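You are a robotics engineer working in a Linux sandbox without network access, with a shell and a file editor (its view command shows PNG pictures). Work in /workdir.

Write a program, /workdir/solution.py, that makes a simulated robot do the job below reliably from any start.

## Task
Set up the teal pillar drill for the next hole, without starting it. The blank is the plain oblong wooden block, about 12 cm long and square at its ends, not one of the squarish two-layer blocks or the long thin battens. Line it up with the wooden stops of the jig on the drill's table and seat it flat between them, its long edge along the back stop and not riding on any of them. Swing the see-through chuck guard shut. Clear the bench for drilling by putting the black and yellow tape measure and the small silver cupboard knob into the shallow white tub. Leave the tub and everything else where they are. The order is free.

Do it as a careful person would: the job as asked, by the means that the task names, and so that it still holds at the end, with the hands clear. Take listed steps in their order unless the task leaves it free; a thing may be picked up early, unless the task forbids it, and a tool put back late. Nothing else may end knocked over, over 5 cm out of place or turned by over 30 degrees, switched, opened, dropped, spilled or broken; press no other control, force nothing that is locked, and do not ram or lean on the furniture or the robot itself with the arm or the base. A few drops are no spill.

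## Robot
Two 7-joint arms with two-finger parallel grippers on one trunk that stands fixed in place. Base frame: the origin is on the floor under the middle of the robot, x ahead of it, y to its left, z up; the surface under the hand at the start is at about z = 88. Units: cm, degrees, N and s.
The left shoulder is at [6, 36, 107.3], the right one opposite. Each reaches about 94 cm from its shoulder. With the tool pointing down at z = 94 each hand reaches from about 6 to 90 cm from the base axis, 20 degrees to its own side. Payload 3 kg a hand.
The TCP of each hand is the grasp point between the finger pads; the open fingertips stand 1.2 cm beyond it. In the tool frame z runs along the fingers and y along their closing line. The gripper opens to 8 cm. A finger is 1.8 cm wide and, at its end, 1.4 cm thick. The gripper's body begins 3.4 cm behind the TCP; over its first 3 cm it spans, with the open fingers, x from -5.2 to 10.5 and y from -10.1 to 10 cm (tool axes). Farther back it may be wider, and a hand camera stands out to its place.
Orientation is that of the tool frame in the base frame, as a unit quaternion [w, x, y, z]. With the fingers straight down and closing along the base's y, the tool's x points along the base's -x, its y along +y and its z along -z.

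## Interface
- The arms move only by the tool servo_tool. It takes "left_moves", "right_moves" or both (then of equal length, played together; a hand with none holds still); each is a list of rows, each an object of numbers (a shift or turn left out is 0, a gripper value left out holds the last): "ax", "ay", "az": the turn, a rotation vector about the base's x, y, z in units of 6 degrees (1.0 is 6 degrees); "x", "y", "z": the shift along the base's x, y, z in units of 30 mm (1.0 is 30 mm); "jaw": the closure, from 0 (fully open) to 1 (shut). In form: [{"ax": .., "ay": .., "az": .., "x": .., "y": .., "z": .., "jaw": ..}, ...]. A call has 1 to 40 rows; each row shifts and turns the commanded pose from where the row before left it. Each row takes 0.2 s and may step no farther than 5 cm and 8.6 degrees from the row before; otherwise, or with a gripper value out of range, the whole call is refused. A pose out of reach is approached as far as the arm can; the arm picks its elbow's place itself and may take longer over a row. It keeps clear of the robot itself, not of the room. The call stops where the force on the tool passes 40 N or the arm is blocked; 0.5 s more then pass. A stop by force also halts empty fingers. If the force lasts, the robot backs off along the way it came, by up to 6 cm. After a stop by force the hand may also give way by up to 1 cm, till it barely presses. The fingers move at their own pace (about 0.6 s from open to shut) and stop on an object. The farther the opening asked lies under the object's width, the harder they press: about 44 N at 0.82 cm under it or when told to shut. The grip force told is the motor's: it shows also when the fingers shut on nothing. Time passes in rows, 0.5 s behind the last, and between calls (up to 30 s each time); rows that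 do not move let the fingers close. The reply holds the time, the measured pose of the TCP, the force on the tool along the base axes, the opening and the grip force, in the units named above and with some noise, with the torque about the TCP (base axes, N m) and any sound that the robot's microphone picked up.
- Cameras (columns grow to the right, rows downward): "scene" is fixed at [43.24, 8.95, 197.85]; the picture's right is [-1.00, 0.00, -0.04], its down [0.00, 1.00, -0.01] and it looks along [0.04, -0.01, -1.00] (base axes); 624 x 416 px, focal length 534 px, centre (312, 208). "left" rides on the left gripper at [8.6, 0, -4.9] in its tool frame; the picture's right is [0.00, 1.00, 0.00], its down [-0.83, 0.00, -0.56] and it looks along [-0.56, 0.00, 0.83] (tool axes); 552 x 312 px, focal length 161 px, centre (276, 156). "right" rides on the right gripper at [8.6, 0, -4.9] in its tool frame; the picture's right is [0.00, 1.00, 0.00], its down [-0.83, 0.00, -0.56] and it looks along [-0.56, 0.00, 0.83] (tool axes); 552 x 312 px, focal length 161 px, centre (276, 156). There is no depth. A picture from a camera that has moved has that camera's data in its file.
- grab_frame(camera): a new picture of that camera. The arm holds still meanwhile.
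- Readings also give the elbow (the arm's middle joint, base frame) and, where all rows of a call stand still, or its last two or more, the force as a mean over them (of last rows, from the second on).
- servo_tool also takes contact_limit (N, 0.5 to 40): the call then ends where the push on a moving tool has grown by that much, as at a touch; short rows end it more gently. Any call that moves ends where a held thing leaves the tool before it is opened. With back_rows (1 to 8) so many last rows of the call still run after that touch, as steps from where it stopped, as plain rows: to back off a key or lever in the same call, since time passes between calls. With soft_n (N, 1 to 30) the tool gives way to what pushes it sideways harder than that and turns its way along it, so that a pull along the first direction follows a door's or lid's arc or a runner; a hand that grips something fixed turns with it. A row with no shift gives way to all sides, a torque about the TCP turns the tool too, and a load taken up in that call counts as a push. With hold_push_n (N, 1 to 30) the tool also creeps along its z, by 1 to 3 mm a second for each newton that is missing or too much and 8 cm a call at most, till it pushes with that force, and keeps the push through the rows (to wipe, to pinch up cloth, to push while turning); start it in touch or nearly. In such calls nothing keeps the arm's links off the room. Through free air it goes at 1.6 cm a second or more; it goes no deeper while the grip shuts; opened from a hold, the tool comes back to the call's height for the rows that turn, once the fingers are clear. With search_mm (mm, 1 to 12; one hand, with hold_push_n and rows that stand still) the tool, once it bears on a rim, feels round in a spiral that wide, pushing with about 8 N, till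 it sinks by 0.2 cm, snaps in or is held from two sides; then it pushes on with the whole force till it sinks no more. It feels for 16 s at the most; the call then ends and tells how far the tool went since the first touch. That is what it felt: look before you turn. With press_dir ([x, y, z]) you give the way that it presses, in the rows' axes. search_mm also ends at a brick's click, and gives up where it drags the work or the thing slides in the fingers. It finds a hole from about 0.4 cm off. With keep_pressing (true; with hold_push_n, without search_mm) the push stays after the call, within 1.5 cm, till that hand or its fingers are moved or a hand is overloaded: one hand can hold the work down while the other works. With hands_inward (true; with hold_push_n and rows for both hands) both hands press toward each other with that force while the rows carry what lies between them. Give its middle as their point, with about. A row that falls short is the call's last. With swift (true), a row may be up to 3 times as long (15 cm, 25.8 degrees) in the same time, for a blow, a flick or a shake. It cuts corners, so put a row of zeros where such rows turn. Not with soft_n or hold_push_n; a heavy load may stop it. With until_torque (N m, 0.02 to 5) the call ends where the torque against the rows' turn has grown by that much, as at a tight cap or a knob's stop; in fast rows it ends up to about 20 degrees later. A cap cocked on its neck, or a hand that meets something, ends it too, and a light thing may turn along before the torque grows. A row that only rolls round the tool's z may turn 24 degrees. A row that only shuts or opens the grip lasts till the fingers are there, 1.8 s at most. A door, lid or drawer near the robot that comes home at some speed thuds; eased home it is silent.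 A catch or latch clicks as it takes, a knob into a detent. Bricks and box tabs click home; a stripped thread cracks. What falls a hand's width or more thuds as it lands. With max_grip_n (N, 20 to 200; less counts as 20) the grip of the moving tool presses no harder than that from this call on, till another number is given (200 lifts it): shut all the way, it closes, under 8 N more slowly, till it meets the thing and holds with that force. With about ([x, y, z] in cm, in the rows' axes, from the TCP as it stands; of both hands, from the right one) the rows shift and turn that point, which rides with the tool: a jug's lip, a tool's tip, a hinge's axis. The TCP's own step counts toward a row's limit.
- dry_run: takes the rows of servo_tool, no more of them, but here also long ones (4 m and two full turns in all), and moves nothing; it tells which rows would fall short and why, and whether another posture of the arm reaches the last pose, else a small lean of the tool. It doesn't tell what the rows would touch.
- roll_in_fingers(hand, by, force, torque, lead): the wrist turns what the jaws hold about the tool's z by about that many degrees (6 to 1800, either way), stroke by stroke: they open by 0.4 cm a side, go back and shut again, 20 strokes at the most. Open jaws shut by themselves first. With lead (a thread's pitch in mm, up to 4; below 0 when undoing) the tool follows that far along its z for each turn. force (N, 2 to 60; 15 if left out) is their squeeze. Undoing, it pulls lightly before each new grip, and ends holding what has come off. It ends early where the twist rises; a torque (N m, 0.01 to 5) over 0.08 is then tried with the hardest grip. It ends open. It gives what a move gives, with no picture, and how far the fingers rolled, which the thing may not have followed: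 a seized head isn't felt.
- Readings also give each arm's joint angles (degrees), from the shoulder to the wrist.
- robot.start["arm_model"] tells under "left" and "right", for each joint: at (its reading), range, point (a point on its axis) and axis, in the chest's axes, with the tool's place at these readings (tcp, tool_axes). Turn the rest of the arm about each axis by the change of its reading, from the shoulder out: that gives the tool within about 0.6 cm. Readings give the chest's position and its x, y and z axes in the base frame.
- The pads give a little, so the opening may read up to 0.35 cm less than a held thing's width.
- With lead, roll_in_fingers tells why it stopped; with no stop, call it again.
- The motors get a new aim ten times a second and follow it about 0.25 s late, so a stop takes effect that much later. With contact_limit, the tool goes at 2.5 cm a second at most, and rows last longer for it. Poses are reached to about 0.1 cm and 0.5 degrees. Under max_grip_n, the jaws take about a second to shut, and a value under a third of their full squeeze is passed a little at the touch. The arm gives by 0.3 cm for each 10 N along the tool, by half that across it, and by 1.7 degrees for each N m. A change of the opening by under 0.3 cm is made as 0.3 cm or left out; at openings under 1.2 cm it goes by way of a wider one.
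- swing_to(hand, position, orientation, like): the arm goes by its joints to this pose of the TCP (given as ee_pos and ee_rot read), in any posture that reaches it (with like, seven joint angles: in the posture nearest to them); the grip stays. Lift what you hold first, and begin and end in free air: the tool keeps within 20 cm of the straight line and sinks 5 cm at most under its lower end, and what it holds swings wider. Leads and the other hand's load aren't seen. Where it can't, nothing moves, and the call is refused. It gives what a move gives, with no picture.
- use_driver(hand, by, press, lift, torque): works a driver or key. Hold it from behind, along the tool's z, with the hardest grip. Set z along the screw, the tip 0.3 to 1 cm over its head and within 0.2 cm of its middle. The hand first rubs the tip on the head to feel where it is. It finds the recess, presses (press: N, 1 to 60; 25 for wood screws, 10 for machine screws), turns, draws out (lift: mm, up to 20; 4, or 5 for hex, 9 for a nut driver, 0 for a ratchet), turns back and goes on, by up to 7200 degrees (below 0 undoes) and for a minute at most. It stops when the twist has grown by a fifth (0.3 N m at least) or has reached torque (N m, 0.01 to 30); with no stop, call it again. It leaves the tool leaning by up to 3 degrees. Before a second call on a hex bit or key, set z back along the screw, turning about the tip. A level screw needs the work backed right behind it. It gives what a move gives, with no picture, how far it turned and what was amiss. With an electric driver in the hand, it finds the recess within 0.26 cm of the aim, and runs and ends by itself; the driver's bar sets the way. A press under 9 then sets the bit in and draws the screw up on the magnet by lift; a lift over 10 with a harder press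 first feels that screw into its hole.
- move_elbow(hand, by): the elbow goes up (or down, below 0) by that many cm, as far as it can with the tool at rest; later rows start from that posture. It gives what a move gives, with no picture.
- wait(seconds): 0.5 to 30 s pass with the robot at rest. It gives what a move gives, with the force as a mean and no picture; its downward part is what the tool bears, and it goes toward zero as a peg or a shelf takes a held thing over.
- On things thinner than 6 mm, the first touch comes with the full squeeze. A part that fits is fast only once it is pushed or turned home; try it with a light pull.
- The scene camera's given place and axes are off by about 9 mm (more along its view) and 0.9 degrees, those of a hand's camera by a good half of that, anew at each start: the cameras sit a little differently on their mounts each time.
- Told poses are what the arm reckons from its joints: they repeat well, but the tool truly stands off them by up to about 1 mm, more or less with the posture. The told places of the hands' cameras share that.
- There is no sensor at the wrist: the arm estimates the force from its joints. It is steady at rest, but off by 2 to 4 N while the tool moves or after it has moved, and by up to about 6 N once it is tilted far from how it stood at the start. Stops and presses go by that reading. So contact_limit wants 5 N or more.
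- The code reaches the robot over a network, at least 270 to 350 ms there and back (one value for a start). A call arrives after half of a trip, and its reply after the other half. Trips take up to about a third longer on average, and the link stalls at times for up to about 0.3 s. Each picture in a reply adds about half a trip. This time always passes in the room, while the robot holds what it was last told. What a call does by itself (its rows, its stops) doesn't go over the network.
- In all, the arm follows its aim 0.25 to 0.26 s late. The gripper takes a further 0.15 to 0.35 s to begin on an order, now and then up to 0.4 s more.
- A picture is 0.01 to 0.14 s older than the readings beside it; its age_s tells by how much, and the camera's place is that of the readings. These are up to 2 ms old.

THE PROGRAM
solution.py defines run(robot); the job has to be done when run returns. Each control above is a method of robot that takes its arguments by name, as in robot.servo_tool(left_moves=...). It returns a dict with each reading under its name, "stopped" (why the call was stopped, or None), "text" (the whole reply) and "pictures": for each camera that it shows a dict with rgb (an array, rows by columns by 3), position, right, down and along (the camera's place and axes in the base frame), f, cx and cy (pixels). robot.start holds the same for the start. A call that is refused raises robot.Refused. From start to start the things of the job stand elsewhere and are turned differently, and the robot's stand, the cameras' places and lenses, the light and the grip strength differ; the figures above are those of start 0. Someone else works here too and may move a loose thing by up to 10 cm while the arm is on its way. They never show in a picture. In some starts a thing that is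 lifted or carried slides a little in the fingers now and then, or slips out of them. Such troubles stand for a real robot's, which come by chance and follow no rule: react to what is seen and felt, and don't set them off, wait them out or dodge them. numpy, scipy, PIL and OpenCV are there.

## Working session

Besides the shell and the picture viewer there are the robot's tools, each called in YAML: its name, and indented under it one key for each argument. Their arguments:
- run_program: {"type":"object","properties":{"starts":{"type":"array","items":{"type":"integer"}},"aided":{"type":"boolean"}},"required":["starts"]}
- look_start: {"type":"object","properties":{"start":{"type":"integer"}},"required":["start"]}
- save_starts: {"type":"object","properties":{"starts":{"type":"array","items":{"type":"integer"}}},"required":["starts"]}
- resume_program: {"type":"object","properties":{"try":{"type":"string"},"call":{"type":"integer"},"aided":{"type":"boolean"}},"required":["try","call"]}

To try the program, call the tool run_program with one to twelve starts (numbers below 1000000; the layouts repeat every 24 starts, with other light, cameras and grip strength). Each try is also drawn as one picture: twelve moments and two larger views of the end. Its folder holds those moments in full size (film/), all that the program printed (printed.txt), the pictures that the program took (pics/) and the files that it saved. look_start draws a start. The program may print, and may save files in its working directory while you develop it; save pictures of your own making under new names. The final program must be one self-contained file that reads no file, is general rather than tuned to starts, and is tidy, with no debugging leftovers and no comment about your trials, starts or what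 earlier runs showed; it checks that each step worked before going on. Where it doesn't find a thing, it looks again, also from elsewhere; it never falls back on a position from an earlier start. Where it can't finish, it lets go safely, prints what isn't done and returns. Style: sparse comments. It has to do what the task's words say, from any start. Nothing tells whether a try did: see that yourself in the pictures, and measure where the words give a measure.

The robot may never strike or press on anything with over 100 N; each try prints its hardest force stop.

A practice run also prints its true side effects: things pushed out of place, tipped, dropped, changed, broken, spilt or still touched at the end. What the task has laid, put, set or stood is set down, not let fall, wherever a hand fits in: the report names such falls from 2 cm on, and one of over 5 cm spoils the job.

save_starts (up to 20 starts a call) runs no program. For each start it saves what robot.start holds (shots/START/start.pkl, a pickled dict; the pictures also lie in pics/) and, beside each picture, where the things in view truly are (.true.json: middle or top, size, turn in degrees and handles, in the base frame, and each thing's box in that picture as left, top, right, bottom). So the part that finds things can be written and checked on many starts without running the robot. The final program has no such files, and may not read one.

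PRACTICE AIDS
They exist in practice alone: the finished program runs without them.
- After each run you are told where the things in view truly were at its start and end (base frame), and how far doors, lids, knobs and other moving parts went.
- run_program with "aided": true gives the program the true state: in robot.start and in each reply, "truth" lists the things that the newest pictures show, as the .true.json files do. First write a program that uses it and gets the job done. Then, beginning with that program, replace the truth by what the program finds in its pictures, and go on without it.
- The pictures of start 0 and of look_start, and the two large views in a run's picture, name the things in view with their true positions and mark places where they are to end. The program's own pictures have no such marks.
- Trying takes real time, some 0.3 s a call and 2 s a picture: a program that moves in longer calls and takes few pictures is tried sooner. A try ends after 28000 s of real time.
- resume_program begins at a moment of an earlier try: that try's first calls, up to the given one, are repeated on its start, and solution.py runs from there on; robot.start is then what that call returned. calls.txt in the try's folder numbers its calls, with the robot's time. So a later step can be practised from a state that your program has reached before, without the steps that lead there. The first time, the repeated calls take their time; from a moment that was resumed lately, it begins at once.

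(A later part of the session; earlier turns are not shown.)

```bash
cd /workdir && ls && cat build.sh && wc -l src/* dev/*.py && cat src/1_model.py
```

```text
__pycache__
build.sh
dev
pics
runs
shots
solution.py
src
start0
view
#!/bin/bash
cd /workdir
case $1 in
 stub) cat src/1_model.py src/2_arm.py src/3_paths.py dev/stub_sight.py src/5_job.py dev/trace.py > solution.py;;
 trace) cat src/[0-9]*.py dev/trace.py dev/record.py > solution.py;;
 *) cat src/[0-9]*.py > solution.py;;
esac
python -m py_compile solution.py; wc -l solution.py
   265 src/1_model.py
   244 src/2_arm.py
   159 src/3_paths.py
   557 src/4_sight.py
   437 src/5_job.py
    80 dev/ba.py
    13 dev/common.py
    24 dev/exp_grip.py
    26 dev/exp_swing.py
    29 dev/explore1.py
    13 dev/explore2.py
    34 dev/explore3.py
    85 dev/fake.py
    45 dev/kin.py
    27 dev/lib.py
     4 dev/mkcache.py
    13 dev/mont.py
    19 dev/overlay.py
    13 dev/overlay2.py
    47 dev/record.py
    52 dev/replay.py
    37 dev/stub_sight.py
    40 dev/t1.py
    22 dev/t2.py
    19 dev/t3.py
    13 dev/t4.py
    10 dev/t5.py
     7 dev/t6.py
    12 dev/t7.py
    21 dev/t8.py
    17 dev/t9.py
     9 dev/t9r.py
    50 dev/trace.py
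    10 dev/tri.py
    35 dev/vlib.py
  2488 total
"""Set up the pillar drill: seat the blank, shut the guard, put tape and knob into the tub.

Poses are 4x4 matrices in the base frame, in cm and degrees. The drill's frame has its origin
on the floor under the middle of the jig, x towards the column and y to the left.
"""
from dataclasses import dataclass, replace
from functools import cache
from itertools import islice, product
from types import SimpleNamespace

import cv2
import numpy as np
from numpy.linalg import inv, norm
from scipy.linalg import block_diag
from scipy.ndimage import map_coordinates
from scipy.spatial import ConvexHull
from scipy.spatial.transform import Rotation

BENCH, BENCH_EDGE = 88.0, -33.0
TABLE, STOP_TOP, STOP_WIDTH = 102.0, 103.15, 1.2
POCKET = (2.4, 6.2)
HINGE = (-7.3, 7.5)
TUB_FLOOR, TUB_INSIDE, TUB_RIM = 88.4, 6.5, 7.5
SIZES = {"blank": (12.0, 4.4, 4.4), "tape": (7.0, 3.2, 6.7), "knob": (3.4, 3.4, 2.7), "tub": (15.4, 15.4, 5.6)}


class Setback(Exception):
    """A step did not work out; the job goes on from a fresh look. Effort counts towards giving the step up."""

    def __init__(self, reason, effort=1):
        super().__init__(reason)
        self.effort = effort


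# ---------------------------------------------------------------- poses

def shift(x=0.0, y=0.0, z=0.0):
    pose = np.eye(4)
    pose[:3, 3] = x, y, z
    return pose


def turn(x=0.0, y=0.0, z=0.0):
    pose = np.eye(4)
    pose[:3, :3] = Rotation.from_rotvec([x, y, z], degrees=True).as_matrix()
    return pose


def aim(azimuth, tilt, spin=0):
    """Tool leaning from straight down towards an azimuth; with no spin its camera is on top."""
    return turn(z=azimuth) @ turn(y=-tilt) @ turn(x=180) @ turn(z=spin)


def apply(pose, points):
    return np.asarray(points, float) @ np.swapaxes(pose[..., :3, :3], -1, -2) + pose[..., None, :3, 3]


def heading(pose):
    return np.degrees(np.arctan2(pose[1, 0], pose[0, 0]))


def difference(a, b):
    """Shift and rotation vector, along the base axes, that take pose a to pose b."""
    return b[:3, 3] - a[:3, 3], Rotation.from_matrix(b[:3, :3] @ a[:3, :3].T).as_rotvec(degrees=True)


def subdivide(paths, steps):
    """Straight legs through the key poses of each path, with so many poses to a leg."""
    paths = np.asarray(paths)
    a, b = paths[:, :-1].reshape(-1, 4, 4), paths[:, 1:].reshape(-1, 4, 4)
    spin = Rotation.from_matrix(b[:, :3, :3] @ a[:, :3, :3].transpose(0, 2, 1)).as_rotvec()
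    dense = np.zeros((len(a), steps, 4, 4))
    for i, part in enumerate(np.arange(1, steps + 1) / steps):
        dense[:, i] = a + part * (b - a)
        dense[:, i, :3, :3] = Rotation.from_rotvec(part * spin).as_matrix() @ a[:, :3, :3]
    return np.concatenate([paths[:, :1], dense.reshape(len(paths), -1, 4, 4)], axis=1)


# ---------------------------------------------------------------- solids

def prism(frame, x0, x1, y0, y1, z0, z1, rounding=0.0, wall=0.0):
    """An upright box in a level frame, with rounded sides or hollow if asked."""
    middle = apply(frame, [[(x0 + x1) / 2, (y0 + y1) / 2, (z0 + z1) / 2]])[0]
    yaw = np.radians(heading(frame))
    return [*middle, np.cos(yaw), np.sin(yaw), (x1 - x0) / 2, (y1 - y0) / 2, (z1 - z0) / 2, rounding, wall]


def sphere_gaps(points, radii, solids):
    px, py, pz = np.moveaxis(points, -1, 0).astype(np.float32)
    least = np.full(px.shape, 99, np.float32)
    for x, y, z, cos, sin, hx, hy, hz, rounding, wall in np.asarray(solids, np.float32):
        dx, dy = px - x, py - y
        a, b = abs(dx * cos + dy * sin) - (hx - rounding), abs(dy * cos - dx * sin) - (hy - rounding)
        side = np.sqrt(np.maximum(a, 0) ** 2 + np.maximum(b, 0) ** 2) + np.minimum(np.maximum(a, b), 0) - rounding
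        if wall:
            side = abs(side + wall / 2) - wall / 2
        up = abs(pz - z) - hz
        gap = np.sqrt(np.maximum(side, 0) ** 2 + np.maximum(up, 0) ** 2) + np.minimum(np.maximum(side, up), 0)
        np.minimum(least, gap, out=least)
    return least - radii


def clearance(points, radii, solids):
    """Least distance from the solids of each set of spheres."""
    return sphere_gaps(points, radii, solids).min(axis=-1)


DRILL_BOXES = {
    "base": (-14.0, 25.5, -12.8, 12.8, BENCH, 91.7),
    "table": (-12.0, 12.7, -11.0, 11.0, 99.5, TABLE),
    "column": (12.7, 20.0, -3.6, 3.6, BENCH, 127.0),
    "bit": (-0.4, 0.4, -0.4, 0.4, 110.0, 117.5),
    "chuck": (-1.9, 1.9, -1.9, 1.9, 117.5, 127.0, 1.9),
    "head": (-7.0, 21.0, -6.5, 6.5, 126.6, 139.0),
    "motor": (21.0, 33.0, -6.0, 6.0, 123.0, 139.0),
    "cover": (-7.8, 33.0, -9.5, 9.5, 138.0, 146.0),
    "switches": (-10.0, -7.0, -5.0, 5.0, 129.0, 137.5),
    "bracket": (-8.2, -2.5, 6.0, 8.6, 125.8, 131.0),
    "dial": (4.0, 8.0, 6.5, 9.0, 131.5, 135.5),
    "lever hub": (0.5, 5.5, -10.0, -6.5, 129.5, 134.5),
    "lever": (-3.5, 3.5, -13.0, -8.5, 134.0, 145.0),
    "lever ball": (-6.5, -1.5, -15.8, -10.8, 144.0, 150.0),
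}
BENCH_BOX = (BENCH_EDGE, 33.0, -200.0, 70.0, 0.0, BENCH)
NEIGHBOUR_BOXES = [
    (33.0, 60.0, -200.0, 200.0, 0.0, 250.0),    # wall
    (-20.0, 33.0, 38.0, 48.0, BENCH, 104.0),    # air clamp: hose and valve
    (-16.0, 33.0, 45.0, 70.0, BENCH, 126.0),    # air clamp: ram
    (-32.0, -20.0, 44.0, 70.0, BENCH, 94.0),    # layered blocks
    (-2.0, 26.0, -60.0, -43.5, BENCH, 94.0),    # brush
    (-2.0, 33.0, -75.0, -60.0, BENCH, 101.0),   # sander: hose
    (-16.0, 33.0, -120.0, -68.0, BENCH, 107.0),  # sander: table
    (-3.0, 33.0, -120.0, -68.0, BENCH, 128.0),  # sander: disc
]
TRUNK_BOXES = [(-25.0, -15.0, -5.0, 5.0, 0.0, 250.0, 5.0), (-26.0, 15.0, -50.0, 50.0, 0.0, 78.0)]
GUARD_BOXES = [
    (0.2, 0.7, -14.7, 0.6, 113.0, 126.0),       # pane
    (-0.5, 0.8, -14.7, 0.6, 123.8, 126.0),      # bar
    (0.0, 7.6, -14.7, -14.0, 113.0, 125.2),     # wing
    (-3.2, 0.0, -14.0, -11.0, 116.5, 119.5),    # knob
]


def stop_boxes():
    x, y = POCKET
    far_x, far_y = x + STOP_WIDTH, y + STOP_WIDTH
    return [(*box, TABLE, STOP_TOP) for box in
            ((-far_x, -x, -far_y, far_y), (x, far_x, -far_y, far_y), (-x, x, -far_y, -y), (-x, x, y, far_y))]


def guard_frame(drill, angle):
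    return drill @ shift(*HINGE) @ turn(z=-angle)


@dataclass
class Thing:
    name: str
    pose: np.ndarray
    size: tuple

    @property
    def middle(self):
        return self.pose[:3, 3]

    def corners(self):
        return np.array(list(product((-0.5, 0.5), repeat=3))) * self.size

    def solids(self):
        level = shift(*self.middle) @ turn(z=heading(self.pose))
        x, y, z = apply(inv(level) @ self.pose, self.corners()).max(axis=0)
        if self.name == "tub":
            return [prism(level, -x, x, -y, y, *span, x, x - inside) for span, inside in (((-z, 0.6), TUB_INSIDE), ((0, z), 6.9))]
        return [prism(level, -x, x, -y, y, -z, z, x if self.name == "knob" else 0.0)]

    def spheres(self):
        """Rows of x, y, z and radius that fill the thing, in its own frame."""
        radius = min(self.size) / 2
        core = product(*(np.linspace(radius - s / 2, s / 2 - radius, int(np.ceil(s / radius / 2))) for s in self.size))
        rows = [(*point, radius) for point in core]
        if self.name == "blank":
            rows += [(x, y, z, 0.3) for x in np.linspace(-5.7, 5.7, 6) for y in (-1.9, 1.9) for z in (-1.9, 1.9)]
        return np.array(rows)


def levelled(thing):
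    """The thing's pose with its nearest face down."""
    if abs(thing.pose[2, 0]) > 0.7 and thing.name == "blank":
        return shift(*thing.middle) @ turn(z=heading(thing.pose @ turn(z=90))) @ turn(y=90)
    return shift(*thing.middle) @ turn(z=heading(thing.pose))


CAMERA = shift(8.6, 0, -4.9) @ turn(y=-34)
COARSE_HAND = np.array([(0, 0, -1.5, 5.5), (0, -6.5, -7.5, 5.5), (0, 6.5, -7.5, 5.5), (8.5, 0, -7, 3.5),
                        (0, 0, -13, 6), (0, 0, -23, 6)])


def hand_spheres(opening):
    """Rows of x, y, z and radius for fingers, gripper, camera and wrist, in the tool frame."""
    rows = []
    for side in (-1, 1):
        y = side * opening / 2
        rows += [(x, y + side * out, 0.85, 0.4) for x in (-0.55, 0.55) for out in (0.4, 1.0)]
        rows += [(0, y + side * 0.8, -0.4, 0.9), (0, y + side * 1.7, -2.3, 1.1)]
        rows += [(side * 1.35, y, -3.9, 0.5) for y in np.linspace(-9.7, 9.7, 11)]
        rows += [(-4.9, side * 1.3, z, 0.35) for z in (-4.9, -7.6)]
        rows += [(0, side * 7.0, -12.6, 2.8), (0, side * 7.5, -10.5, 1.9)]
    rows += [(0, y, z, 2.15) for y in np.linspace(-8.2, 8.2, 7) for z in (-5.6, -8.0)]
    rows += [(-3.4, 0, -6.3, 1.8), (9.4, 0, -6.6, 2.3), (6.3, 0, -7.8, 1.6), (3.8, 0, -8.7, 1.6),
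             (0, 0, -13.5, 4.9), (0, 0, -18.5, 4.9), (0, 0, -24.5, 5.0)]
    return np.array(rows)


class Scene:
    """What is known of the bench: the drill's frame, the guard's angle, the loose things and which are lost."""

    def __init__(self):
        self.drill, self.guard, self.things, self.lost = None, 90.0, {}, set(SIZES)

    def fixtures(self):
        return [prism(self.drill, *box) for box in (BENCH_BOX, *DRILL_BOXES.values(), *stop_boxes(), *NEIGHBOUR_BOXES)]

    def solids(self, without=()):
        solids = self.fixtures() + [solid for name, thing in self.things.items() if name not in without for solid in thing.solids()]
        if "guard" not in without:
            solids += [prism(guard_frame(self.drill, self.guard), *box) for box in GUARD_BOXES]
        return solids

    def shift_to(self, drill):
        """Correct the drill's place, and with it all that was seen beside it."""
        for thing in self.things.values():
            thing.pose = drill @ inv(self.drill) @ thing.pose
        self.drill = drill

    def over_tub(self, points):
        middle = self.things["tub"].middle if "tub" in self.things else np.full(3, np.inf)
        return norm((points - middle)[..., :2], axis=-1) < TUB_INSIDE

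    def settle(self, thing, poses):
        """The poses, let down onto the bench, the drill's base, its table or the stops."""
        feet = np.array(list(product(np.linspace(-0.5, 0.5, 7), (-0.5, 0, 0.5), (-0.5, 0.5)))) * thing.size
        if thing.name != "blank":
            feet = np.array([[0, 0, -thing.size[2] / 2]])
        u, v, z = np.moveaxis(apply(inv(self.drill) @ poses, feet), -1, 0)
        ground = np.full(z.shape, BENCH)
        if thing.name != "tub":
            for x0, x1, y0, y1, _, top in (DRILL_BOXES["base"], DRILL_BOXES["table"], *stop_boxes()):
                ground[(abs(u - (x0 + x1) / 2) < (x1 - x0) / 2 - 0.25) & (abs(v - (y0 + y1) / 2) < (y1 - y0) / 2 - 0.25)] = top
            ground[self.over_tub(poses[:, :3, 3])] = TUB_FLOOR
        ground[u.mean(axis=1) < BENCH_EDGE] = 0
        poses = poses.copy()
        poses[:, 2, 3] += (ground - z).max(axis=1)
        return poses

    def in_tub(self, name):
        return name in self.things and name not in self.lost and self.over_tub(self.things[name].middle)

    def near_jig(self, thing):
        return norm(thing.middle - apply(self.drill, [(0, 0, STOP_TOP)])) < 8

    def seated(self):
        if "blank" not in self.things or "blank" in self.lost:
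            return False
        blank = self.things["blank"]
        reach = abs(apply(inv(self.drill) @ blank.pose, blank.corners())).max(axis=0)
        return (reach < [POCKET[0] + 0.25, POCKET[1] + 0.25, TABLE + SIZES["blank"][2] + 0.45]).all()
```

```bash
cd /workdir && cat src/0*.py 2>/dev/null; cat src/2_arm.py
```

```text
# ---------------------------------------------------------------- arms

@dataclass
class Option:
    """A straight-legged tool path that starts in free air."""
    cost: float
    keys: list
    detail: object = None
    first: np.ndarray = None
    last: np.ndarray = None


class Arm:
    STRETCH = 71.3
    LEVERS = np.array([60, 60, 40, 45, 20, 22, 12])
    LINK_RADII = np.array([7.5, 7.5, 7.5, 7.5, 7.0, 6.5, 6.0, 6.0, 5.5, 4.5, 4.5, 4.5, 5.5])

    def __init__(self, side, start):
        model, chest = start["arm_model"][side], shift(*start["chest position"])
        chest[:3, :3] = np.transpose(start["chest axes"])
        self.side = side
        self.zero = np.radians(model["at"])
        self.low, self.high = np.radians(np.array(model["range"]) + [5, -5]).T
        self.high[[3, 5]] = np.minimum(self.high[[3, 5]], np.radians([162, 150]))
        self.low[3] = np.radians(28)
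        self.points = apply(chest, model["point"])
        self.axes = np.array(model["axis"]) @ chest[:3, :3].T
        self.axes /= norm(self.axes, axis=1, keepdims=True)
        self.skews = np.cross(np.eye(3), self.axes[:, None])
        self.tool = chest @ shift(*model["tcp"])
        self.tool[:3, :3] = Rotation.from_matrix(chest[:3, :3] @ np.transpose(model["tool_axes"])).as_matrix()
        self.shoulder = self.points[0]
        self.mirror = 1 if side == "right" else -1
        self.random = np.random.default_rng(0)
        self.load, self.grip, self.rest, self.parked, self.doubt = None, None, None, False, 0.0
        self.read(start)

    def read(self, reply):
        w, x, y, z = reply[f"{self.side}_ee_rot"]
        self.pose = shift(*reply[f"{self.side}_ee_pos"])
        self.pose[:3, :3] = Rotation.from_quat([x, y, z, w]).as_matrix()
        self.joints = np.radians(reply[f"{self.side}_joint angles"])
        self.opening = reply[f"{self.side}_grip_width"]
        self.force = np.array(reply[f"{self.side}_ft_force"])

    def held(self):
        return replace(self.load, pose=self.pose @ inv(self.grip.pose))

    def forward(self, joints):
        """Tool poses, and points and directions of the joint axes, for rows of joint angles."""
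        count = len(joints)
        rotation, origin = np.tile(np.eye(3), (count, 1, 1)), np.zeros((count, 3))
        points, axes = np.zeros((2, count, 7, 3))
        for i, (angle, skew) in enumerate(zip((joints - self.zero).T[..., None, None], self.skews)):
            points[:, i], axes[:, i] = rotation @ self.points[i] + origin, rotation @ self.axes[i]
            rotation = rotation @ (np.eye(3) + np.sin(angle) * skew + (1 - np.cos(angle)) * (skew @ skew))
            origin = points[:, i] - rotation @ self.points[i]
        poses = np.tile(np.eye(4), (count, 1, 1))
        poses[:, :3, :3], poses[:, :3, 3] = rotation, origin
        return poses @ self.tool, points, axes

    def inverse(self, targets, joints, rounds):
        """Damped least squares from the given joints; also tells which rows arrived."""
        for _ in range(rounds):
            poses, points, axes = self.forward(joints)
            spin = Rotation.from_matrix(targets[:, :3, :3] @ poses[:, :3, :3].transpose(0, 2, 1)).as_rotvec()
            error = np.c_[targets[:, :3, 3] - poses[:, :3, 3], 25 * spin]
            jacobian = np.concatenate([np.cross(axes, poses[:, None, :3, 3] - points), 25 * axes], axis=2)
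            damping = (0.3 + 0.4 * norm(error, axis=1))[:, None, None] ** 2 * np.eye(6)
            step = (jacobian @ np.linalg.solve(jacobian.transpose(0, 2, 1) @ jacobian + damping, error[..., None]))[..., 0]
            step /= np.maximum(1, abs(step).max(axis=1, keepdims=True) / 0.5)
            joints = np.clip(joints + step, self.low, self.high)
        return joints, norm(error, axis=1) < 0.12

    def stretch(self, poses):
        """Least distance from shoulder to wrist at which these tool poses can be had."""
        span = poses[..., :3, 3] - 20.7 * poses[..., :3, 2] - self.shoulder
        along = (span * poses[..., :3, 2]).sum(axis=-1)
        return np.hypot(along, np.sqrt((span ** 2).sum(axis=-1) - along ** 2 + 1e-9) - 8.8)

    def links(self, points, axes):
        """Sphere centres along the upper arm, the elbow, the forearm and the wrist."""
        shoulder, top, elbow, wrist = points[:, [0, 2, 3, 4]].transpose(1, 0, 2)
        back = axes[:, 4] * np.sign(((elbow - wrist) * axes[:, 4]).sum(axis=1, keepdims=True))
        across = axes[:, 5] * self.mirror
        centres = [shoulder + 0.65 * (top - shoulder), top, elbow + 5 * axes[:, 3], elbow - 5 * axes[:, 3]]
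        centres += [wrist + a * back + b * across for a, b in
                    ((35, 0), (28, 0), (21, 2), (0, 0), (-0.5, 8), (5, 9), (11, 8.5), (16, 6.5))]
        offset = np.cross(axes[:, 6], np.cross(points[:, 6] - wrist, axes[:, 6]))
        return np.stack([*centres, wrist + offset / 2], axis=1)

    def spheres(self, joints, hand):
        poses, points, axes = self.forward(joints)
        centres = np.concatenate([apply(poses, hand[:, :3]), self.links(points, axes)], axis=1)
        return centres, np.r_[hand[:, 3], self.LINK_RADII]

    def effort(self, a, b):
        return norm((a - b) * self.LEVERS, axis=-1)

    def feasible(self, options, stages, hand, origin=None, steps=4, margin=0.25, posed=False, haul=1.0):
        """Yield the options that the arm can follow clear of the solids, best first.

        stages is one list of solids, or one for each pose. With posed, the arm is at the first pose already.
        haul weighs the way between the origin's joints and the path.
        """
        if not options:
            return
        origin = self.joints if origin is None else origin
        paths = subdivide([option.keys for option in options], steps)
        if np.ndim(stages[0][0]) == 0:
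            stages = [stages] * paths.shape[1]
        stretch = self.stretch(paths).max(axis=1)
        costs = np.array([option.cost for option in options]) + np.maximum(stretch - 66, 0) * 0.4
        alive, gaps = np.flatnonzero(stretch < self.STRETCH), np.full(len(options), 3.0)
        for i in range(paths.shape[1])[::-1]:
            points = apply(paths[alive, i], hand[:, :3])
            gaps[alive] = np.minimum(gaps[alive], clearance(points, hand[:, 3], stages[i][1:]))
            above = clearance(points, hand[:, 3], stages[i][:1]) > 0.1
            alive = alive[above & (gaps[alive] > margin)]
        costs += 2.0 / np.maximum(gaps, 0.2)
        alive = alive[np.argsort(costs[alive])]
        for chunk in np.array_split(alive, range(12, len(alive), 12)) if len(alive) else []:
            found = self.postures(paths[chunk], stages, origin, posed, haul)
            for k in sorted(found, key=lambda k: costs[chunk[k]] + found[k][0]):
                cost, first, last = found[k]
                yield replace(options[chunk[k]], cost=costs[chunk[k]] + cost, first=first, last=last)

    def postures(self, paths, stages, origin, posed, haul):
        """For each path that can be followed: a cost and the joint angles at its ends."""
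        seeds = origin[None]
        if not posed:
            spread = self.random.normal(size=(23, 7)) * [0.7, 0.5, 0.7, 0.4, 1.1, 0.7, 1.6]
            seeds = np.r_[seeds, origin + 0.4 * spread[:7], np.radians([10, 0, 0, 95, 0, 70, -40]) + spread[7:]]
        owner = np.repeat(np.arange(len(paths)), len(seeds))
        joints = first = np.clip(np.tile(seeds, (len(paths), 1)), self.low, self.high)
        cost = np.zeros(len(owner))
        for i, solids in enumerate(stages):
            joints, arrived = self.inverse(paths[owner, i], joints, 6 if i or posed else 30)
            if i == 0:
                first = joints
            gap = clearance(self.links(*self.forward(joints)[1:]), self.LINK_RADII, solids)
            slack = np.delete(np.minimum(joints - self.low, self.high - joints), 3, axis=1)
            strain = (np.maximum(0.45 - slack, 0) ** 2).sum(axis=1) * 25 + np.maximum(5 - gap, 0) * 0.8
            keep = arrived & (gap > (0.3 if posed else 1.5))
            owner, joints, first, cost = owner[keep], joints[keep], first[keep], np.maximum(cost, strain)[keep]
            if not len(owner):
                return {}
        elbow_height = self.forward(first)[1][:, 3, 2] - self.shoulder[2]
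        cost += haul * self.effort(first, origin) / 40 + np.maximum(8 - elbow_height, 0) * 0.15
        return {owner[k]: (cost[k], first[k], joints[k]) for k in np.argsort(-cost)}


class Route:
    """Finds a way through free air from the arm's joints to the goal's."""

    def __init__(self, arm, goal, solids, hand):
        self.arm, self.solids, self.hand = arm, solids, hand
        self.ends = np.array([arm.joints, goal])
        self.end_gaps = clearance(*arm.spheres(self.ends, hand), solids)

    def margin(self, joints):
        return np.minimum((self.arm.effort(joints[:, None], self.ends) * 0.06 + self.end_gaps - 0.15).min(axis=1), 1.8)

    def clear(self, joints):
        return clearance(*self.arm.spheres(joints, self.hand), self.solids) > self.margin(joints)

    def advance(self, a, b):
        """The farthest clear point from a towards b, and whether that is b."""
        line = np.linspace(a, b, int(self.arm.effort(a, b) / 1.5) + 2)
        for i in range(1, len(line), 24):
            good = self.clear(line[i:i + 24])
            if not good.all():
                return line[max(i + good.argmin() - 3, 0)], False
        return b, True

    def search(self, count=2500):
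        """Corners of a clear way, by two random trees that grow towards each other; None if they don't meet."""
        arm, random, (start, goal) = self.arm, self.arm.random, self.ends
        if self.advance(start, goal)[1]:
            return [start, goal]
        line = start + random.uniform(-0.3, 1.3, (count, 1)).clip(0, 1) * (goal - start)
        spread = random.uniform(0.1, 1, (count, 1)) * np.linspace(0.4, 2.0, count)[:, None]
        samples = np.clip(line + random.normal(size=(count, 7)) * spread, arm.low, arm.high)
        poses, points = arm.forward(samples)[0], arm.forward(line)[0][:, :3, 3]
        inward = (arm.shoulder - points) * [1, 1, 0] * random.uniform(-0.1, 0.4, (count, 1))
        poses[:, :3, 3] = points + inward + (random.normal(size=(count, 3)) * 10 + [0, 0, 10]) * spread
        samples = arm.inverse(poses, samples, 4)[0]
        trees = [[[start]], [[goal]]]
        for i, target in enumerate(samples[self.clear(samples)]):
            ways = {}
            for k in (i % 2, 1 - i % 2):
                near = trees[k][arm.effort(np.array([way[-1] for way in trees[k]]), target).argmin()]
                target, arrived = self.advance(near[-1], target)
                ways[k] = near + [target]
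                trees[k].append(ways[k])
            if arrived:
                return ways[0] + ways[1][-2::-1]

    def dense(self, way):
        lengths = np.r_[0, np.cumsum(self.arm.effort(np.array(way[1:]), way[:-1]))]
        stations = np.linspace(0, lengths[-1], int(np.clip(lengths[-1] / 3.5, 6, 70)))
        return np.transpose([np.interp(stations, lengths, angles) for angles in np.transpose(way)])

    def corners(self, path):
        """Few points of the path that keep its shape and stay clear, or None."""
        line = np.linspace(path[0], path[-1], len(path))
        error = norm(np.subtract(*(self.arm.forward(joints)[0][:, :3, 3] for joints in (line, path))), axis=1)
        if error.max() < 2.0 and self.advance(path[0], path[-1])[1]:
            return [path[0], path[-1]]
        if len(path) > 2:
            split = np.clip(error.argmax(), 1, len(path) - 2)
            head = self.corners(path[:split + 1])
            tail = head and self.corners(path[split:])
            return tail and head + tail[1:]

    def improve(self, way, risk):
        """Bend a clear way to be short, roomy and low in risk (rows of penalties for tool poses); also gives its cost."""
        arm = self.arm

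        def penalties(joints):
            gaps = sphere_gaps(*arm.spheres(joints, self.hand), self.solids)
            slack = np.minimum(joints - arm.low, arm.high - joints)
            return np.c_[4 * np.maximum(self.margin(joints)[:, None] + 0.9 - gaps, 0), 15 * np.maximum(0.12 - slack, 0),
                         risk(arm.forward(joints)[0])]

        path = self.dense(way)
        for _ in range(6):
            path = self.dense(path)
            steps = np.diff(np.eye(len(path)), axis=0)
            stiffness = np.kron(steps.T @ steps, np.diag(arm.LEVERS ** 2.0)) * 0.5
            for _ in range(5):
                values = penalties((path + 0.004 * np.eye(8, 7, -1)[:, None]).reshape(-1, 7)).reshape(8, len(path), -1)
                slopes = ((values[1:] - values[0]) / 0.004).transpose(1, 0, 2)
                matrix = stiffness + block_diag(*(slopes @ slopes.transpose(0, 2, 1) + 0.01 * np.diag(arm.LEVERS ** 2.0)))
                pull = stiffness @ path.ravel() + (slopes @ values[0, :, :, None]).ravel()
                step = np.linalg.solve(matrix[7:-7, 7:-7], pull[7:-7]).reshape(-1, 7)
                path[1:-1] = np.clip(path[1:-1] - step * min(0.8, 5 / arm.effort(step, 0).max()), arm.low, arm.high)
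            way = self.corners(path) or way
        path = self.dense(way)
        poses = arm.forward(path)[0]
        stride = norm(np.gradient(poses[:, :3, 3], axis=0), axis=1) + 0.1 * arm.effort(np.gradient(path, axis=0), 0)
        return way, stride @ (0.3 + norm(risk(poses), axis=1))
```

```bash
cd /workdir && cat src/3_paths.py
```

```text
# ---------------------------------------------------------------- tool paths

@dataclass(eq=False)
class Grip:
    """The tool's pose in a thing's frame, the width between the pads and the least that still holds it."""
    cost: float
    pose: np.ndarray
    width: float
    least: float
    inserts: bool = False

    @property
    def opening(self):
        return min(8.0, self.width + 3.0)

    @property
    def parted(self):
        return min(8.0, self.width + 1.3)


def grips(thing):
    length, width, height = thing.size
    if thing.name == "knob":
        return [Grip(abs(tilt) / 15, shift(z=0.1 + abs(tilt) / 130) @ aim(0, tilt), width, 0.7) for tilt in (0, 15, -15, 30, -30)]
    if thing.name == "tape":
        return [Grip(abs(tilt) / 25, aim(0, tilt) @ shift(z=min(0, 2.0 - height / 2)), width, width - 1.2)
                for tilt in (0, 20, -20, 40, -35, 55) if height > 4 or abs(tilt) < 30]
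    by_the_end = [Grip(cost, shift(-back, 0, 1.0) @ aim(0, tilt), width, 3.9, True)
                  for cost, back, tilt in ((0, 4.3, 59), (0.3, 4.6, 56), (0.5, 4.0, 62), (1.0, 4.8, 62), (1.5, 4.9, 52))]
    return by_the_end + [Grip(abs(tilt) / 30 + back / 4, shift(-back, 0, 0.6) @ aim(0, tilt), width, 3.9)
                         for back, tilt in ((0, 0), (0, 20), (0, -20), (3, 0), (-3, 0), (3, 30), (-3, -25), (4, 45))]


def alike_turns(thing):
    return [turn(z=yaw) for yaw in range(0, 360, 20 if thing.name == "knob" else 180)]


def picks(scene, thing, grip):
    """Ways to take a thing. The tape may be met askew, as the closing jaws turn it."""
    skews = (0, 25, -25) if thing.name == "tape" and grip.width < 4 else (0,)
    rolls = (0, 90, 180, 270) if abs(thing.pose[2, 0]) > 0.7 else (0,)
    options = []
    for roll, alike, skew, out in product(rolls, alike_turns(thing), skews, (0, 3)):
        grasp = thing.pose @ turn(x=roll) @ alike @ turn(z=skew) @ grip.pose
        lifted = shift(*(-out * scene.drill[:3, 0] + [0, 0, 4.5])) @ grasp
        options.append(Option(grip.cost + abs(skew) / 6 + out, [grasp @ shift(z=-9), grasp, lifted], grip))
    return options


def nearest(options, pose):
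    """The options, with a cost for how far their paths begin from a pose."""
    starts = np.array([option.keys[0] for option in options]).reshape(-1, 4, 4)
    turns = np.degrees(np.arccos(np.clip(((starts[:, :3, :3] * pose[:3, :3]).sum(axis=(1, 2)) - 1) / 2, -1, 1)))
    costs = norm(starts[:, :3, 3] - pose[:3, 3], axis=1) / 15 + turns / 45
    return [replace(option, cost=option.cost + cost) for option, cost in zip(options, costs)]


def put_path(tool, rise):
    return [shift(z=rise) @ tool, tool, tool @ shift(z=-7)]


def put_downs(thing, grip, places):
    return [Option(cost, put_path(place @ alike @ grip.pose, 4), 0.0) for cost, place in places for alike in alike_turns(thing)]


def free_places(scene, thing):
    """Poses on the bench with room all round, each with a cost."""
    solids, body = scene.solids([thing.name])[1:], thing.spheres()
    yaws = [0] if thing.name == "knob" else range(0, 180, 20)
    poses = np.array([scene.drill @ shift(x, y, BENCH + thing.size[2] / 2) @ turn(z=yaw)
                      for x, y, yaw in product((-28, -24, -20, -14, -7, 0), range(-42, 34, 4), yaws)])
    points = apply(poses, body[:, :3])
    room = clearance(points, body[:, 3], solids)
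    inside = apply(inv(scene.drill), points)[..., 0].min(axis=1) - BENCH_EDGE
    costs = norm(poses[:, :3, 3] - thing.middle, axis=1) / 25 + 4 / np.maximum(room, 0.1) + 12 / np.maximum(inside, 0.1)
    return [(costs[i], poses[i]) for i in np.argsort(costs) if min(room[i], inside[i]) > 2]


def tub_paths(scene, thing, grip, hand):
    """Ways to stand a thing in the tub, as low as the hand can go, leaving room for the other."""
    tub, body = scene.things["tub"], thing.spheres()
    solids = scene.solids([thing.name])[1:]
    spread = {"knob": (3.4, 2.8, 2.0), "tape": (1.6, 2.2, 0.8, 0)}[thing.name]
    options = []
    for yaw in range(0, 360, 20):
        places = [(rank * 0.6, shift(*tub.middle[:2], TUB_FLOOR + thing.size[2] / 2) @ turn(z=yaw + side) @ shift(y=out) @ turn(z=-side))
                  for rank, out in enumerate(spread) for side in range(0, 360 if out else 1, 45)]
        poses = np.array([pose for _, pose in places])
        room = clearance(apply(poses, body[:, :3]), body[:, 3], solids)
        drops = np.arange(0, 1.5, 0.15)
        points = apply(poses @ grip.pose, hand[:, :3]) + (drops[:, None] * [0, 0, 1])[:, None, None]
        fits = clearance(points, hand[:, 3], solids) > 0.3
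        for (cost, pose), gap, fit in zip(places, room, fits.T):
            if gap > 0.6 and fit.any():
                drop = drops[fit.argmax()]
                options.append(Option(cost + 2 * drop + 2 / gap, put_path(shift(z=drop) @ pose @ grip.pose, 8), drop))
    return options


@dataclass
class Insertion:
    """The blank's poses in the drill's frame: from the side it comes, leaning to the front by roll."""
    side: int
    roll: float
    front: float

    def blank(self, x=0.0, y=0.0, z=0.0):
        half, angle = SIZES["blank"][1] / 2, np.radians(self.roll)
        x += half * (np.cos(angle) - np.sin(angle) - 1) + (STOP_TOP - TABLE) / 2 * np.tan(angle)
        z += TABLE + half * (np.cos(angle) + np.sin(angle))
        return shift(x, self.side * y, z) @ turn(y=-self.roll) @ turn(z=-90 * self.side)

    def entry(self):
        return self.blank(-self.front - 3, 13, 3.2)

    def lookout(self):
        return self.blank(-self.front, 9, 2.4)

    def hover(self):
        return self.blank(z=1.7)


def insertions(scene, grip):
    options = []
    for side, roll, front in product((-1, 1), (0, 4, 8, 12), (6, 3)):
        way = Insertion(side, roll, front)
        keys = [scene.drill @ pose @ grip.pose for pose in (way.entry(), way.lookout(), way.hover(), way.blank())]
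        options.append(Option(grip.cost + roll / 1.5 + (front < 6) + (side > 0), keys + [keys[-1] @ shift(z=-6), keys[0]], way))
    return options


def guard_pushes(scene, end):
    """Fingertip paths that swing the guard to the end angle, and the guard's angle at each key."""
    angles = np.linspace(scene.guard, end, int(np.ceil((scene.guard - end) / 12)) + 1)
    frames = np.array([guard_frame(scene.drill, angle) for angle in angles])
    pane, knob = shift(-0.3, -8.5, 119.5), shift(-3.7, -12.5, 118.0)
    options = []
    for first, last, tilt, spin in product((-30, 0, 25, 50, 75, 100), (-60, -30, 0, 30, 60, 80), (50, 65, 80), (0, 90, 180, 270)):
        tips = np.array([aim(lean, tilt, spin) for lean in np.linspace(first, last, len(angles))])
        tips[:, 0, 3] = -abs(tips[:, 0, :3]) @ [0.9, 1.4, 1.2]
        cost = (abs(first) + 2 * abs(last)) / 60 + abs(first - last - (scene.guard - end) / 2) / 60
        for spot in (pane, knob):
            keys = frames @ spot @ tips
            keys = [shift(*(-3 * frames[0, :3, 0])) @ keys[0] @ shift(z=-3), *keys, keys[-1] @ shift(z=-5)]
            options.append(Option(cost + (spot is knob), keys))
    return options, [angles[0], *angles, angles[-1]]


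def viewpoints(scene, point, solids):
    """Tool poses from which the hand's camera has a free line of sight to a point."""
    options = []
    for azimuth, tilt, spin, extra in product(range(-90, 91, 30), (10, 25, 40, 55), (0, 180), (0, 8)):
        tool = shift(*point) @ turn(z=heading(scene.drill)) @ aim(azimuth, tilt, spin) @ shift(z=-26 - extra) @ inv(CAMERA)
        sight = np.linspace(point, (tool @ CAMERA)[:3, 3], 30)[5:]
        if clearance(sight, 0.0, solids) > 1.0:
            options.append(Option(abs(azimuth) / 90 + extra / 8 + max(tilt - 35, 0) / 10, [tool, tool]))
    return options
```

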